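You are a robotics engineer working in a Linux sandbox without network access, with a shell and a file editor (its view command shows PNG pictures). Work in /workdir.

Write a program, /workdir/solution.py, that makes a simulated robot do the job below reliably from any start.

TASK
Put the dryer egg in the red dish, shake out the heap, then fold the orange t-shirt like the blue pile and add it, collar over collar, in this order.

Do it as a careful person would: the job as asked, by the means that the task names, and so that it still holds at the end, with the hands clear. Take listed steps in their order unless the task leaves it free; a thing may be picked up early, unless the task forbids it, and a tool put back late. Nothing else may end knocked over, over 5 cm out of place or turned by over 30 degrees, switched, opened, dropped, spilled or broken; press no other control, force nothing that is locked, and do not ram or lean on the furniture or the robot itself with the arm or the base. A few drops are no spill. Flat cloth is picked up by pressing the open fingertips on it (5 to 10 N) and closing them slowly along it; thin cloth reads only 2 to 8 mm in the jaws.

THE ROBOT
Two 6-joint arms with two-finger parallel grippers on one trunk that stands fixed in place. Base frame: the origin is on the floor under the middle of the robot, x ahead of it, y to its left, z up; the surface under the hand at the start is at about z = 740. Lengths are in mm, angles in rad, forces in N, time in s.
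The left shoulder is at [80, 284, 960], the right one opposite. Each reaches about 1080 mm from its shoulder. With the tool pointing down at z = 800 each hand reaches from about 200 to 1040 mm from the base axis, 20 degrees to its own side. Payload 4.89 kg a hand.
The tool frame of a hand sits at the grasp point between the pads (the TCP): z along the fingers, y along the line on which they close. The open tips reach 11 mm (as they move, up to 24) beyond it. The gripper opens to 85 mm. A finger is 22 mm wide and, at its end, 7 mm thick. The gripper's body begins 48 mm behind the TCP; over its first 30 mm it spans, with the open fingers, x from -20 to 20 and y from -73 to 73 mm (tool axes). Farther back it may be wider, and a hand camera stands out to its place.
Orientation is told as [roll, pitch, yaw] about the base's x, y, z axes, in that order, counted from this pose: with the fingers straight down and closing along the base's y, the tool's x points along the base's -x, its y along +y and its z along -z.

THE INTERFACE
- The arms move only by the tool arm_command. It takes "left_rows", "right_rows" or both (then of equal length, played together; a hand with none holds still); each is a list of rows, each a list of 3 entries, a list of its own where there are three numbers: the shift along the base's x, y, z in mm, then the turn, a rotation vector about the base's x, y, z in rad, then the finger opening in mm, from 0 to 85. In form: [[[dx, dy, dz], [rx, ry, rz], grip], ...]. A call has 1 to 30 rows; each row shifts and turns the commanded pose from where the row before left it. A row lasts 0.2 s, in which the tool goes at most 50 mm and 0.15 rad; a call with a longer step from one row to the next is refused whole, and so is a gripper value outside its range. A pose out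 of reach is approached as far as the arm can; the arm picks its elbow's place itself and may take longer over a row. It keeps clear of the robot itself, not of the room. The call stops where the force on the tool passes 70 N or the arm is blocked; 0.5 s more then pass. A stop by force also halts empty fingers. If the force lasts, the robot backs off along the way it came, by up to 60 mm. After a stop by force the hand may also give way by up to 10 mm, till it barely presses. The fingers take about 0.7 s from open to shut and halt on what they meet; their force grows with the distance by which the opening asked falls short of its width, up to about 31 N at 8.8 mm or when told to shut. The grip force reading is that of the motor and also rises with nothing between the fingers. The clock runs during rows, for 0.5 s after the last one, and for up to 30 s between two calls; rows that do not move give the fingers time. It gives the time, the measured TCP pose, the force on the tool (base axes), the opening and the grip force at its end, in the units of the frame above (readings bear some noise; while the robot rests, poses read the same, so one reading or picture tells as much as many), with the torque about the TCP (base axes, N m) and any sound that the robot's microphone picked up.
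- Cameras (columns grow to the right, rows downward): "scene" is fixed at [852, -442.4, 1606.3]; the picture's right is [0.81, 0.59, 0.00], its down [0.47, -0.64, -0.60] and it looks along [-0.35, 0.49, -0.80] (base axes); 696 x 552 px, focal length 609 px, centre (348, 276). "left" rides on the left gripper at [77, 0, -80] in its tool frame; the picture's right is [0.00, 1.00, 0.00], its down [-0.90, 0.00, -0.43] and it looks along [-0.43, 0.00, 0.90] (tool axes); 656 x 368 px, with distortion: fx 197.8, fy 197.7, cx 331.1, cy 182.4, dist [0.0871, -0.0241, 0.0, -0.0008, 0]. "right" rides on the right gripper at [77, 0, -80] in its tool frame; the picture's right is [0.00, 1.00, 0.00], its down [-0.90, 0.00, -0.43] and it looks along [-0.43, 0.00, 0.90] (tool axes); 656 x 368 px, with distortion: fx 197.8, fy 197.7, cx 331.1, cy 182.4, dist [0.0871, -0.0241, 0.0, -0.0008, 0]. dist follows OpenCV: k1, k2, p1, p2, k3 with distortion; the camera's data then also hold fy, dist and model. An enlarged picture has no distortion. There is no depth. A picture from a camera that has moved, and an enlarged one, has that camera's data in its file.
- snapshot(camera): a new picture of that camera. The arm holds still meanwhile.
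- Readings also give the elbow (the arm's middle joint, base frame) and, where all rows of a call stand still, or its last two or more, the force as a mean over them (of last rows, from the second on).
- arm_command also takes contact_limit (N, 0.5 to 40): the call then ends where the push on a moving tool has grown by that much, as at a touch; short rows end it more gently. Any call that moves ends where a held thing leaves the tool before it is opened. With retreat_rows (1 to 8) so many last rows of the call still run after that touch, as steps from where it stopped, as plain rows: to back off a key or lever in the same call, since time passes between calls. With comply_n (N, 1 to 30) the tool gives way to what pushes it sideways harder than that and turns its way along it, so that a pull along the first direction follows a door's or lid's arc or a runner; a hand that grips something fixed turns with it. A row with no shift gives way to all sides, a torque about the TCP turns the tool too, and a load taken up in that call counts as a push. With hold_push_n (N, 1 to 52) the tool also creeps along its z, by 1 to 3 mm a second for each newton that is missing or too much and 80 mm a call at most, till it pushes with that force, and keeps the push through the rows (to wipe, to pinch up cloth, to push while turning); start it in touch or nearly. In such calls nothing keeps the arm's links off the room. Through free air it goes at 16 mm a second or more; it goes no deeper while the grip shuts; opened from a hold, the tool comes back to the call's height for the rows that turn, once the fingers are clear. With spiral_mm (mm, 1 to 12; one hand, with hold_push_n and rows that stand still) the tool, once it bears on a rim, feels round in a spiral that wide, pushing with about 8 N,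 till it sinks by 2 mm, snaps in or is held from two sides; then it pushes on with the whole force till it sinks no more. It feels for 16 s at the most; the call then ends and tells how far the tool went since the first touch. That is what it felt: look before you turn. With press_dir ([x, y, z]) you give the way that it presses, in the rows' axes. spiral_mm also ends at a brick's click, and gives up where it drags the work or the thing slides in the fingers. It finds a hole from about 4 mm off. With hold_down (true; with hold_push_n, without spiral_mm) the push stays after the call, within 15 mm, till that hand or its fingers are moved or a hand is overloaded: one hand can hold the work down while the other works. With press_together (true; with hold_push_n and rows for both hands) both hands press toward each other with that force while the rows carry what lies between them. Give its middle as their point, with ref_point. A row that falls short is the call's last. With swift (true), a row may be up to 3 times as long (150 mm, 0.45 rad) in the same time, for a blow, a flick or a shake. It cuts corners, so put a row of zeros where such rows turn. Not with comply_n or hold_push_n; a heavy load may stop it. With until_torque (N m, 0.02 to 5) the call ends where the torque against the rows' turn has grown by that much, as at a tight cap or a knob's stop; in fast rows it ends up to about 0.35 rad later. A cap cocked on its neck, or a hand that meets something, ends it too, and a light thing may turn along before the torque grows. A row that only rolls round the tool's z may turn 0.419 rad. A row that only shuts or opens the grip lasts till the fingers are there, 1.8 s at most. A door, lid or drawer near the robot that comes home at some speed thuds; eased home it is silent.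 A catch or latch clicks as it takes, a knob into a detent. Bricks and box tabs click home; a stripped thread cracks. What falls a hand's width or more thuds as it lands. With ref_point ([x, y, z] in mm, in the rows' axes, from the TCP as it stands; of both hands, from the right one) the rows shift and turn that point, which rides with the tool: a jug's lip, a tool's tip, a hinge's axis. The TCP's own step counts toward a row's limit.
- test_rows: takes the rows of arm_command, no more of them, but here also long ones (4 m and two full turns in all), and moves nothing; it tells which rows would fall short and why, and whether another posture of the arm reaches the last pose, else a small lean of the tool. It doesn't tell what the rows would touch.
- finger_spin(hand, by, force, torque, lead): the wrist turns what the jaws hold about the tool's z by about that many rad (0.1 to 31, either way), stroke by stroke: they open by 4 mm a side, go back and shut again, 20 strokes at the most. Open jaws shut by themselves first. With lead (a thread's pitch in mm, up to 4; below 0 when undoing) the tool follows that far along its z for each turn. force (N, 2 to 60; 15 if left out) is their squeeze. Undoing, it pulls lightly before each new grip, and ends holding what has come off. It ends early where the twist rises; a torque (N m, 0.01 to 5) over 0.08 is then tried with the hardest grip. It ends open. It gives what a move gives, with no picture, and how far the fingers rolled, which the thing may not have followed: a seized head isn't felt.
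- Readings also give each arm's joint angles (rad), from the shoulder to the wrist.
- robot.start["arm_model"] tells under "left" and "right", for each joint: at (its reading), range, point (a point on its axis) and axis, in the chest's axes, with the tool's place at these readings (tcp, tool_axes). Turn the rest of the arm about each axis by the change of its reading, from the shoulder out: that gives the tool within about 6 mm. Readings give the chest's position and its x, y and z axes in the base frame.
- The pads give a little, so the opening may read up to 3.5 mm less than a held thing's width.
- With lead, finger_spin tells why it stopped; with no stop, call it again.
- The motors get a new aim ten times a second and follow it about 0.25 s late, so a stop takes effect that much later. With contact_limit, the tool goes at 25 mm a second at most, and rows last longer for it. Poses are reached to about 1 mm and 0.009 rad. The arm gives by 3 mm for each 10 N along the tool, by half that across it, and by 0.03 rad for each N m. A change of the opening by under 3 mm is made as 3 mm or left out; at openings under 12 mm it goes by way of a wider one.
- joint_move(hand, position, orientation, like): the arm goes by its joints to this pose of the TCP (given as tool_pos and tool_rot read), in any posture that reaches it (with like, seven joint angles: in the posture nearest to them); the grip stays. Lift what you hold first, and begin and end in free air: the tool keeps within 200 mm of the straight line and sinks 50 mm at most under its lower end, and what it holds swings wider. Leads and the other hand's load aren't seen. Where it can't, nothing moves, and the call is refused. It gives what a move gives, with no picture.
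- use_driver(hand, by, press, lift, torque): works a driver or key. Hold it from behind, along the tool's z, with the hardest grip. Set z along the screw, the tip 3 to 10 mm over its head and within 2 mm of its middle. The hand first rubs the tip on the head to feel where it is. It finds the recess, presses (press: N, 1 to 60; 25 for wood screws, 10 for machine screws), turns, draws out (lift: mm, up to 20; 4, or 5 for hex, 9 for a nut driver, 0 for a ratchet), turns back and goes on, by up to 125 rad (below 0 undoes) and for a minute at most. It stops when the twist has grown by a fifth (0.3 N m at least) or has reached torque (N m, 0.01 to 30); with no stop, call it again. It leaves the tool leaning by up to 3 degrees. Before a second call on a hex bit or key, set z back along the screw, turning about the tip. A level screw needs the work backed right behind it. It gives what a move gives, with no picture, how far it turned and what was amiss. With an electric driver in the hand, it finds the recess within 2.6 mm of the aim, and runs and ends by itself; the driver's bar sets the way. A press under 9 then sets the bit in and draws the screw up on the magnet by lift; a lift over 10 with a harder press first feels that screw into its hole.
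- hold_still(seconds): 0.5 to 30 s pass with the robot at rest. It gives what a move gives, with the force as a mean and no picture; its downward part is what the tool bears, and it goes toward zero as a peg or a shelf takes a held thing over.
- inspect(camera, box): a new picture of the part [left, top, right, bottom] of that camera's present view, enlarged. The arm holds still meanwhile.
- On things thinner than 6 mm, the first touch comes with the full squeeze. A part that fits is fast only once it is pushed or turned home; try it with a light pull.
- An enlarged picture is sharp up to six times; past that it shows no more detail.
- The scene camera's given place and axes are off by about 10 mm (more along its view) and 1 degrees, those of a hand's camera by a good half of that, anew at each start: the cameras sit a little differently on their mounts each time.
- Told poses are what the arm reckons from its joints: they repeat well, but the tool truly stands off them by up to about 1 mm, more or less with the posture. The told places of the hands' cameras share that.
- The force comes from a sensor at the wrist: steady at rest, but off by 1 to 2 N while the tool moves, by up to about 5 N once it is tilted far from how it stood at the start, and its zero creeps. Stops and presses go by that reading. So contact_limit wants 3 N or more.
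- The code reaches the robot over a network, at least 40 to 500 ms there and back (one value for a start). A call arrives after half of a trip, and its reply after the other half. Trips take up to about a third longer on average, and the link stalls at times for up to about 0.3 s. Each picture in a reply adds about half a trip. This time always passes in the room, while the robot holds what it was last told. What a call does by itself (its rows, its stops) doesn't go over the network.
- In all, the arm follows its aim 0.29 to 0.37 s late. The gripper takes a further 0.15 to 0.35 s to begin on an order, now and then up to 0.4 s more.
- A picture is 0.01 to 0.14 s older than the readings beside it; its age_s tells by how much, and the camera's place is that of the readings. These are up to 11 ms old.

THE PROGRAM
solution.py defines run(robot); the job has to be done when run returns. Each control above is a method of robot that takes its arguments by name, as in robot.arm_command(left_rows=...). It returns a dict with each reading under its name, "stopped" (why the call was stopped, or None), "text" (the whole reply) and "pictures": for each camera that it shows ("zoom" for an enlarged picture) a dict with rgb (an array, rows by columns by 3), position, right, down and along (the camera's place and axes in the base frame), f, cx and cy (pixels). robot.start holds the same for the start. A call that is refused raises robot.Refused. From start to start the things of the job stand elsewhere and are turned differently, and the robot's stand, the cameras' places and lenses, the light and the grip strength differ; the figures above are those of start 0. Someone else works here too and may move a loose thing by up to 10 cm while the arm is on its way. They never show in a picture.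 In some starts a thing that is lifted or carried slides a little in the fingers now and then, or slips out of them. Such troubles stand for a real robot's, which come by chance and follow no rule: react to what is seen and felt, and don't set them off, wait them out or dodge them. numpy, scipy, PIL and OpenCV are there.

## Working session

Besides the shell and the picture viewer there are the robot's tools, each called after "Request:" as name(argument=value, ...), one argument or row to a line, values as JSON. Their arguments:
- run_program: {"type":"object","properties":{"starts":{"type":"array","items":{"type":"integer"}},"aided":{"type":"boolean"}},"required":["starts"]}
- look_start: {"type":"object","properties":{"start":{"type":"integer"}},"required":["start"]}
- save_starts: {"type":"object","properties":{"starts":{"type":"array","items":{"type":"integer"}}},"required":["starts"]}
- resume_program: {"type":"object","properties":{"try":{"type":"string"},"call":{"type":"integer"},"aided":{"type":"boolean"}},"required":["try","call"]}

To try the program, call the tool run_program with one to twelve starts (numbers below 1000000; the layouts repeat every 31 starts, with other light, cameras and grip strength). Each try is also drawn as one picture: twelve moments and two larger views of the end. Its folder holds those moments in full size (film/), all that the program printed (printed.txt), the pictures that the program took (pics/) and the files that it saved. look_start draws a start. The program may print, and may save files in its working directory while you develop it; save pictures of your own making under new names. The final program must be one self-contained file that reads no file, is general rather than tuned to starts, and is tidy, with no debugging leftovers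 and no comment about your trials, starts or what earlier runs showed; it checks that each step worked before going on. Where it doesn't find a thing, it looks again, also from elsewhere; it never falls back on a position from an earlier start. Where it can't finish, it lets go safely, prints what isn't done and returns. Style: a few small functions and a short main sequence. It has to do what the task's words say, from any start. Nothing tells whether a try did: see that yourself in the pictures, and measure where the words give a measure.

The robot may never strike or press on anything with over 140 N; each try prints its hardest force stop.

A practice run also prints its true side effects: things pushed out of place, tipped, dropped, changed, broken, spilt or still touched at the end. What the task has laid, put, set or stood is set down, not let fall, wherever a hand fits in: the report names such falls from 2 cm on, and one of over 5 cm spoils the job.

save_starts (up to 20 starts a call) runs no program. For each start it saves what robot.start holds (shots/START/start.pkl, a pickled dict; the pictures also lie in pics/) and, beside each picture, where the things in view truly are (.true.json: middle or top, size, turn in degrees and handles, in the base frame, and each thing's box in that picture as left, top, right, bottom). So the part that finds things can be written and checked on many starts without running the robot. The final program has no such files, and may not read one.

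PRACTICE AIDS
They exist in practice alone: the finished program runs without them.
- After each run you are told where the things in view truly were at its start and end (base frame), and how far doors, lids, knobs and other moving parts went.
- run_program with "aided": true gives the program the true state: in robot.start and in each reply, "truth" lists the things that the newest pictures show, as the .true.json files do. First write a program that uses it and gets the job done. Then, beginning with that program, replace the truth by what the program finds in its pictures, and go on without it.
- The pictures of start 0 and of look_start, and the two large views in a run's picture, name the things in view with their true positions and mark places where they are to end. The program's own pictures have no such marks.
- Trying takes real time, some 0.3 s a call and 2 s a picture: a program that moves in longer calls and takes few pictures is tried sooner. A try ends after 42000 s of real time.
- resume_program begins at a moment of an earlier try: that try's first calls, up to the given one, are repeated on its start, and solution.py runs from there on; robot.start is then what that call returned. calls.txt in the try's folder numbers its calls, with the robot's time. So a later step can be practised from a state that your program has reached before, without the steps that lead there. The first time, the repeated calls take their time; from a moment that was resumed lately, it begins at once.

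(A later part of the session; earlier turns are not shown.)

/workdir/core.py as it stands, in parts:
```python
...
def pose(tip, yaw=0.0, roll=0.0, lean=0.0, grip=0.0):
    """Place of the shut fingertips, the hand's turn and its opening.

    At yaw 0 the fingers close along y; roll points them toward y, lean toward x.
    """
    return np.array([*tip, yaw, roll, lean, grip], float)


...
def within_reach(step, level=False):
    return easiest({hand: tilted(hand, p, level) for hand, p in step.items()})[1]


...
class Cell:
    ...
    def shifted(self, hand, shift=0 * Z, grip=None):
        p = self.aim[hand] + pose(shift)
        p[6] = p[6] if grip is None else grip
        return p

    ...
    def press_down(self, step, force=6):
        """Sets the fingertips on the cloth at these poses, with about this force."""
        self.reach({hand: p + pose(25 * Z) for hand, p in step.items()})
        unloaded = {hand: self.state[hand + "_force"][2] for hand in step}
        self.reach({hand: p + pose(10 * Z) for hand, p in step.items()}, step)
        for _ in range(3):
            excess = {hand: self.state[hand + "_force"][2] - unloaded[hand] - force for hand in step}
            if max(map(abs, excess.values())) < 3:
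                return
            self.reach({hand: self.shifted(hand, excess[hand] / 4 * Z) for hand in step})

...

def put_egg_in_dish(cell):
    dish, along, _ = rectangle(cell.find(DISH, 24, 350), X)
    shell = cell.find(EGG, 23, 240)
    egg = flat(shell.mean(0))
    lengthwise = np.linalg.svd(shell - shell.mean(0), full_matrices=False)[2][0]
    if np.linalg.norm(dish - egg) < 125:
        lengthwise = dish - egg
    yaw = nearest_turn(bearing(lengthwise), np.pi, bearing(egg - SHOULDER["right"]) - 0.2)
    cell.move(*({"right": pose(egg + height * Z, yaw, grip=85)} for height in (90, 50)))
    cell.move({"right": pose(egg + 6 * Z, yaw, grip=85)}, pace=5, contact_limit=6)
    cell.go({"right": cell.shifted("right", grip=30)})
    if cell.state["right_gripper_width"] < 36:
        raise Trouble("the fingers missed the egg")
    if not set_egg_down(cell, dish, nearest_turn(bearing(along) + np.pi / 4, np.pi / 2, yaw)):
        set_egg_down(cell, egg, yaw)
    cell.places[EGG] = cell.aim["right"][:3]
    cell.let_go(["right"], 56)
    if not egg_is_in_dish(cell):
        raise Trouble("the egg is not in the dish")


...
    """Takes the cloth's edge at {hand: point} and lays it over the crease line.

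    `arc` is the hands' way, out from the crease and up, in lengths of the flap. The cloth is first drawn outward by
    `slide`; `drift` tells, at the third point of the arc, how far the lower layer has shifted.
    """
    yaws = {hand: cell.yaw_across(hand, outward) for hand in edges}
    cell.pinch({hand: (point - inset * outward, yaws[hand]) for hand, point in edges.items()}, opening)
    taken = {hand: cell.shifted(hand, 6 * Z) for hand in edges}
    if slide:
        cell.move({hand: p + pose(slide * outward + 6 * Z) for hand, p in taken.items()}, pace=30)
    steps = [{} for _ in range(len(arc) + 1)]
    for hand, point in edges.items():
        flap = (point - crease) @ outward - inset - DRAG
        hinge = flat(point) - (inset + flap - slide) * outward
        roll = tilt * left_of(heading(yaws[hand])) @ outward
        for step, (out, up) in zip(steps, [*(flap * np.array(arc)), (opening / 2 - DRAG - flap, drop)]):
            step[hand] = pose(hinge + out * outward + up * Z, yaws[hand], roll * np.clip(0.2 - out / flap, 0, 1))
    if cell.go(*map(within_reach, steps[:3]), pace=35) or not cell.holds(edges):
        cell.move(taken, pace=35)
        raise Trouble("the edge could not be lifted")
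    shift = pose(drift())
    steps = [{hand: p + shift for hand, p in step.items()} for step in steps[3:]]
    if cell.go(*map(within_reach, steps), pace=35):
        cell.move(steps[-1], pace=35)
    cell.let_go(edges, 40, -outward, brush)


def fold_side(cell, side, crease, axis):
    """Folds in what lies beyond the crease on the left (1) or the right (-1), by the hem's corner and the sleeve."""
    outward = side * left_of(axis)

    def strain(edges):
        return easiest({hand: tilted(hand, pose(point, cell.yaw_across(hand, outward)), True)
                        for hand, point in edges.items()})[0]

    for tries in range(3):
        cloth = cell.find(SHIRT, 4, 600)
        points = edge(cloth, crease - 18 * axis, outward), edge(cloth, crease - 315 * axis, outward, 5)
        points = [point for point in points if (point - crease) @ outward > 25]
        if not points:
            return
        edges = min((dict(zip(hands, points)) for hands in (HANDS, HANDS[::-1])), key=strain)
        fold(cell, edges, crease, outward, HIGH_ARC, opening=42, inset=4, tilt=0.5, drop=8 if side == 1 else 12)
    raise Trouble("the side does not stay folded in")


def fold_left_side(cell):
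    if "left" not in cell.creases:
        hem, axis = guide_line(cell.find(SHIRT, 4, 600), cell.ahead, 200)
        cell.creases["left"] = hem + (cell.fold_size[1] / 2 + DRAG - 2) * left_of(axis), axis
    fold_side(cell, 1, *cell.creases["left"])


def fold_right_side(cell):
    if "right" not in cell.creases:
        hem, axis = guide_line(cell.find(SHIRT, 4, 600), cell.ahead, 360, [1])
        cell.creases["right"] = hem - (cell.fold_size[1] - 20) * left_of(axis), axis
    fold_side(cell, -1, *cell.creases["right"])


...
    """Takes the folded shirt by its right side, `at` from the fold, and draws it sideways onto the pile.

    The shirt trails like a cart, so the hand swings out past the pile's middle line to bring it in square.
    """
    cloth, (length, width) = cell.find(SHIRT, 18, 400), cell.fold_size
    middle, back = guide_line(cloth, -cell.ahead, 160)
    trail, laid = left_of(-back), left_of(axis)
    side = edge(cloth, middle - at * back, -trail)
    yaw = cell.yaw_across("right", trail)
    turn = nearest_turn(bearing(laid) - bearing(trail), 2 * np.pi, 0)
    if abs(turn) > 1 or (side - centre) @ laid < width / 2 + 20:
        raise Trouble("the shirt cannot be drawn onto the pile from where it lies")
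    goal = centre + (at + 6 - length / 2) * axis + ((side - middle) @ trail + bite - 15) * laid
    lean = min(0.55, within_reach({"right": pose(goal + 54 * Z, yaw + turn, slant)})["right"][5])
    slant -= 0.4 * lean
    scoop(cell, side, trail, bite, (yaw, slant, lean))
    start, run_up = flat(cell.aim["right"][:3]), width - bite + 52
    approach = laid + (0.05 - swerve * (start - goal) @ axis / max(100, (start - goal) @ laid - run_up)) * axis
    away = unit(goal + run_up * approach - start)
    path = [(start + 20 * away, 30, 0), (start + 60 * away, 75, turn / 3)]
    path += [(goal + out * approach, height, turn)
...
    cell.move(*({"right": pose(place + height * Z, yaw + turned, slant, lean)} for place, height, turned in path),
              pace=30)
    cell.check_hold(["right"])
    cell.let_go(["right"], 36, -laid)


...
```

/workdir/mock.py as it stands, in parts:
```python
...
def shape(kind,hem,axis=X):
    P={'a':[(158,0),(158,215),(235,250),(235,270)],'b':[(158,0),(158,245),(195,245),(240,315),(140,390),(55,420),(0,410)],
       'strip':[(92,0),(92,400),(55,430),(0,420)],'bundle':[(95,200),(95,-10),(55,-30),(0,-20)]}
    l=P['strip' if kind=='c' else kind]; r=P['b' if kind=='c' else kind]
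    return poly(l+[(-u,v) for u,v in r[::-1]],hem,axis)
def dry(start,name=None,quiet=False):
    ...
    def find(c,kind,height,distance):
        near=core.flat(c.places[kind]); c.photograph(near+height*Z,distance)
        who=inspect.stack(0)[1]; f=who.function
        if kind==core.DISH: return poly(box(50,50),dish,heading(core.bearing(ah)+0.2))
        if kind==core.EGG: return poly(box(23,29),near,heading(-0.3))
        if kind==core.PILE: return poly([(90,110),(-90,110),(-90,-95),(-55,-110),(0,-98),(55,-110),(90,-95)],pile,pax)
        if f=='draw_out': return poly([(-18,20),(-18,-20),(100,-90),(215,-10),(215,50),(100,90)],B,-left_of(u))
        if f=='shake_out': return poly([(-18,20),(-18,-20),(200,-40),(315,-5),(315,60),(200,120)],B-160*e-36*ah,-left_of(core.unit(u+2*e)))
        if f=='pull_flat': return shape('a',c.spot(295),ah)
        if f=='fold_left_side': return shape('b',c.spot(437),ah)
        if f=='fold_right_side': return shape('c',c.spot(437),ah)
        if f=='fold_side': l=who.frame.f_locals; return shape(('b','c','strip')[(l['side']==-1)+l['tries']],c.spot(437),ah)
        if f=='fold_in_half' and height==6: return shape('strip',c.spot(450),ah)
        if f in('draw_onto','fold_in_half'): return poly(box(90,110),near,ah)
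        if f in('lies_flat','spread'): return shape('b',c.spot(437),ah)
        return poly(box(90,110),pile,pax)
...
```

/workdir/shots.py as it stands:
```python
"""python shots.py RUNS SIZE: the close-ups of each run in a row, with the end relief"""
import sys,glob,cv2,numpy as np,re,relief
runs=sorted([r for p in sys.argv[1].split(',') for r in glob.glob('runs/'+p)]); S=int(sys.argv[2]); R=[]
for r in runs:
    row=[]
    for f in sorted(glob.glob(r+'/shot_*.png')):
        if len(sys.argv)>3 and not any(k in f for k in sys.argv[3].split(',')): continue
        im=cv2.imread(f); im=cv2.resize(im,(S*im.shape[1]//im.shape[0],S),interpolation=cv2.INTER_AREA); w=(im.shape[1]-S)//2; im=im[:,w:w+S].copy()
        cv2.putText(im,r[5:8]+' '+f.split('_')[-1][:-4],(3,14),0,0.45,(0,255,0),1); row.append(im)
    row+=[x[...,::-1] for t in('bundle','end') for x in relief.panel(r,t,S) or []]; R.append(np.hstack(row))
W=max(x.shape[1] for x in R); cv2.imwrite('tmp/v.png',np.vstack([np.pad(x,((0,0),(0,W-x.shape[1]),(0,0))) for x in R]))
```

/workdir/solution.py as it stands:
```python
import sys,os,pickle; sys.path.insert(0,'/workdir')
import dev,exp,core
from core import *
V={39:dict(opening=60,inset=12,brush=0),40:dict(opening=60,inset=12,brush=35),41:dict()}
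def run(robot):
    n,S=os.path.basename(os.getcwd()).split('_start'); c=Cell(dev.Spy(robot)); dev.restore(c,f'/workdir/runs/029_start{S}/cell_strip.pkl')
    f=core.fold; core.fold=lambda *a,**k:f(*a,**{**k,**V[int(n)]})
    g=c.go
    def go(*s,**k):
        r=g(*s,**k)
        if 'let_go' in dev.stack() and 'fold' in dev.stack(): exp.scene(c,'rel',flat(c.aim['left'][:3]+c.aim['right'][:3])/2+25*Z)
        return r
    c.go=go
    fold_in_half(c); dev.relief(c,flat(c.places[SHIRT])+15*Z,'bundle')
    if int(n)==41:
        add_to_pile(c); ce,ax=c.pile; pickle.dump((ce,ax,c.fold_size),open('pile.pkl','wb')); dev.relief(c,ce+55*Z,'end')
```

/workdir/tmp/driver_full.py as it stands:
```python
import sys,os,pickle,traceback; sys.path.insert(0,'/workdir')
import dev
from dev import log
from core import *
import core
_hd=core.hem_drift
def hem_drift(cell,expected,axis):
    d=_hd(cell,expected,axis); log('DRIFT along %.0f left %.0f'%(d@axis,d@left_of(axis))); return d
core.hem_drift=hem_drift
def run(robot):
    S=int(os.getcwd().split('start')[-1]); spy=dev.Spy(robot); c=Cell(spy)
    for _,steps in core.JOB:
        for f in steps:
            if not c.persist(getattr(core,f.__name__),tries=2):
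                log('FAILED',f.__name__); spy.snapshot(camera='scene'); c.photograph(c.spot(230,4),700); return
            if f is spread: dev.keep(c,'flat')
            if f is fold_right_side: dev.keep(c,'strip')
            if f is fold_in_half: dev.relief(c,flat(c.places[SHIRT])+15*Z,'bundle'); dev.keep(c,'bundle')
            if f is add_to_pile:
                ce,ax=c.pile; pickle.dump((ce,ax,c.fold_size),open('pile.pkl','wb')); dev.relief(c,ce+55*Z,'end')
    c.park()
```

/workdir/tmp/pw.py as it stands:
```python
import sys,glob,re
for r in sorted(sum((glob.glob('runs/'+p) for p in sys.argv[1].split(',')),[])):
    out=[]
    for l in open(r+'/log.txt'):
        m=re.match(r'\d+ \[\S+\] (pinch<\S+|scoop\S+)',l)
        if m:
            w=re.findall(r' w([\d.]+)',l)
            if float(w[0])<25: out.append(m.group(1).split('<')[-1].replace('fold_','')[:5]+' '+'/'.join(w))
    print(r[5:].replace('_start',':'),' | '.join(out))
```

Request:
resume_program(
  try="029_start220",
  call=105,
  aided=true,
)

```text
start 220: the program ran to its end; ended at 231 s after 26 calls; force stops 0; side effects: none; picture: runs/040_start220/film.png
truly, at the start (base frame, mm): dryer egg middle [341.0, -550.0, 761.0], turned 143.0 degrees; egg dish top [319.0, -754.0, 745.0], turned -91.0 degrees; orange t-shirt middle [510.0, -157.0, 771.0], its own corners (two of the hem, then the upper outer ends) [[482.0, -176.0, 748.0], [508.0, -177.0, 741.0], [586.0, -229.0, 741.0], [462.0, -66.0, 742.0]], the middle of its top edge [549.0, -131.0, 742.0], 21% lying open; folded blue t-shirt middle [551.0, -780.0, 771.0], turned -92.0 degrees; folded blue t-shirt middle [549.0, -779.0, 750.0], turned -95.0 degrees; red dish middle [319.0, -754.0, 755.0], turned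 -91.0 degrees
truly, at the end (base frame, mm): dryer egg middle [322.0, -755.0, 766.0], turned 125.0 degrees; egg dish top [319.0, -754.0, 745.0], turned -91.0 degrees; orange t-shirt middle [636.0, -104.0, 753.0], its own corners (two of the hem, then the upper outer ends) [[725.0, -66.0, 758.0], [735.0, -141.0, 748.0], [647.0, -78.0, 744.0], [669.0, -149.0, 753.0]], the middle of its top edge [733.0, -87.0, 761.0], 27% lying open
```

Request:
resume_program(
  try="029_start220",
  call=105,
  aided=true,
)

```text
start 220: the program ran to its end; ended at 266 s after 42 calls; force stops 0; side effects: none; picture: runs/041_start220/film.png
truly, at the start (base frame, mm): dryer egg middle [341.0, -550.0, 761.0], turned 143.0 degrees; egg dish top [319.0, -754.0, 745.0], turned -91.0 degrees; orange t-shirt middle [510.0, -157.0, 771.0], its own corners (two of the hem, then the upper outer ends) [[482.0, -176.0, 748.0], [508.0, -177.0, 741.0], [586.0, -229.0, 741.0], [462.0, -66.0, 742.0]], the middle of its top edge [549.0, -131.0, 742.0], 21% lying open; folded blue t-shirt middle [551.0, -780.0, 771.0], turned -92.0 degrees; folded blue t-shirt middle [549.0, -779.0, 750.0], turned -95.0 degrees; red dish middle [319.0, -754.0, 755.0], turned -91.0 degrees
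truly, at the end (base frame, mm): dryer egg middle [322.0, -755.0, 766.0], turned 125.0 degrees; egg dish top [319.0, -754.0, 745.0], turned -91.0 degrees; orange t-shirt middle [535.0, -782.0, 794.0], its own corners (two of the hem, then the upper outer ends) [[631.0, -738.0, 791.0], [629.0, -825.0, 786.0], [544.0, -761.0, 786.0], [563.0, -835.0, 796.0]], the middle of its top edge [637.0, -773.0, 792.0], 27% lying open; folded blue t-shirt middle [551.0, -780.0, 771.0], turned -92.0 degrees; folded blue t-shirt middle [549.0, -779.0, 750.0], turned -95.0 degrees; red dish middle [319.0, -754.0, 755.0], turned -91.0 degrees
```

```bash
cd /workdir && python shots.py '039_*,04[01]_*' 270; python tmp/pw.py '039_*,04[01]_*'
```

```text
039_start220 bundle h 16/26/39 sd 5.8 212x192 fill 0.92
040_start220 bundle h 16/26/34 sd 4.6 212x191 fill 0.94
041_start220 bundle h 16/24/42 sd 5.0 213x195 fill 0.93
041_start220 end h 16/22/32 sd 4.4 215x199 fill 0.90 F-8 N+6 L+12 R+12 +6d
039:220 in_ha 4.0/4.3
040:220 in_ha 4.0/4.3
041:220 in_ha 2.9/4.0 | add_t 7.9
```

View /workdir/tmp/v.png

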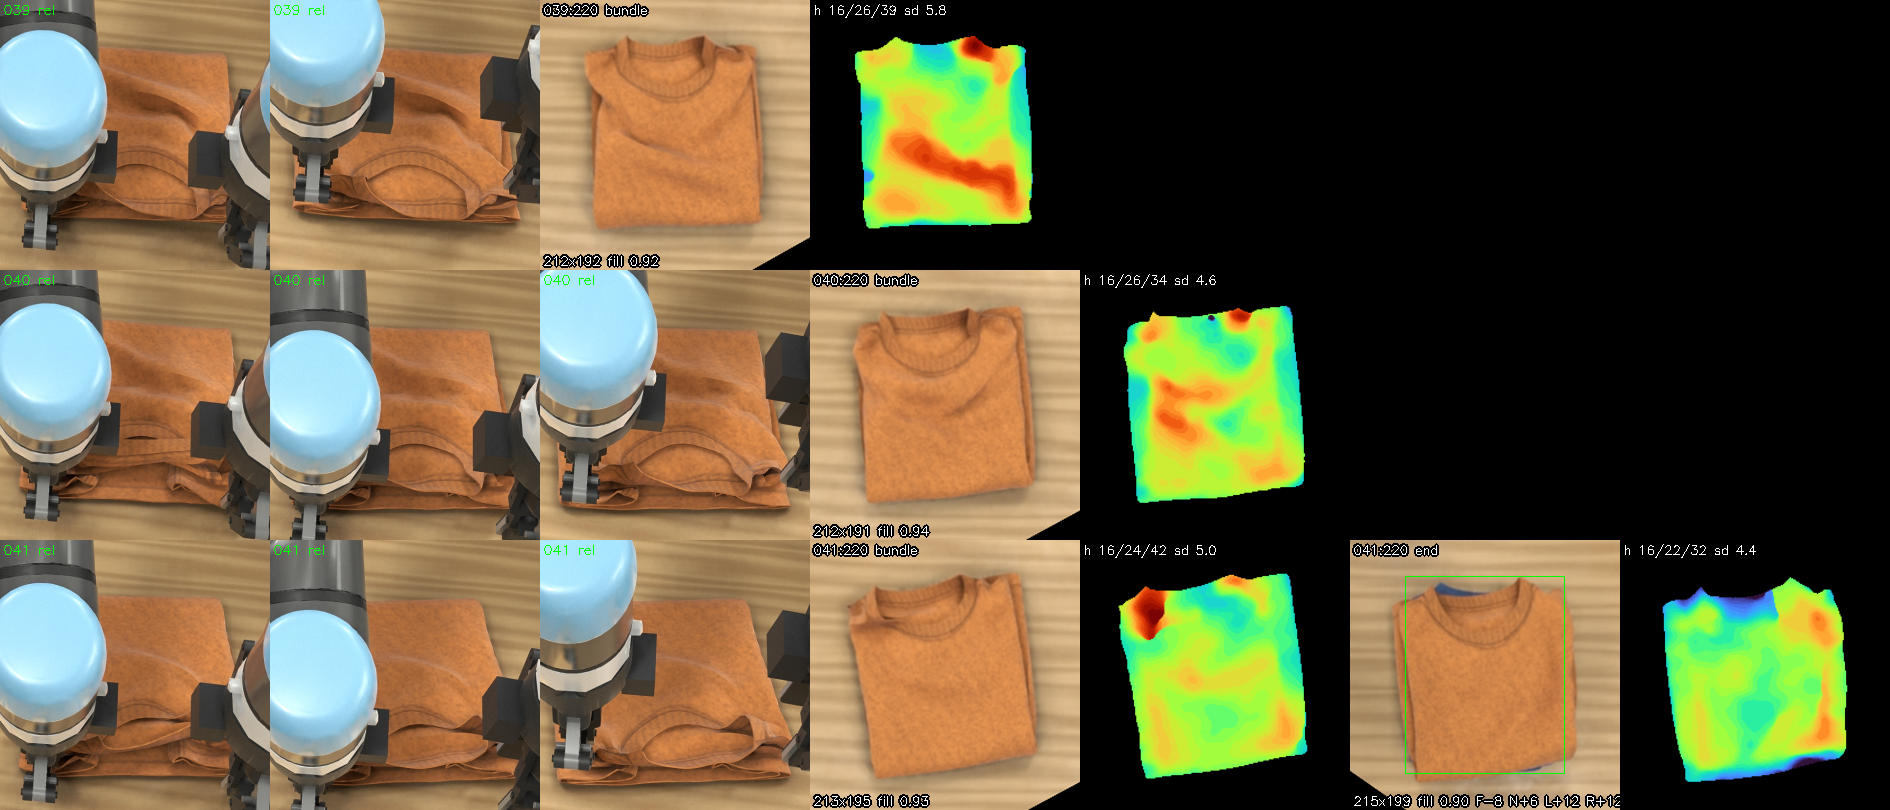

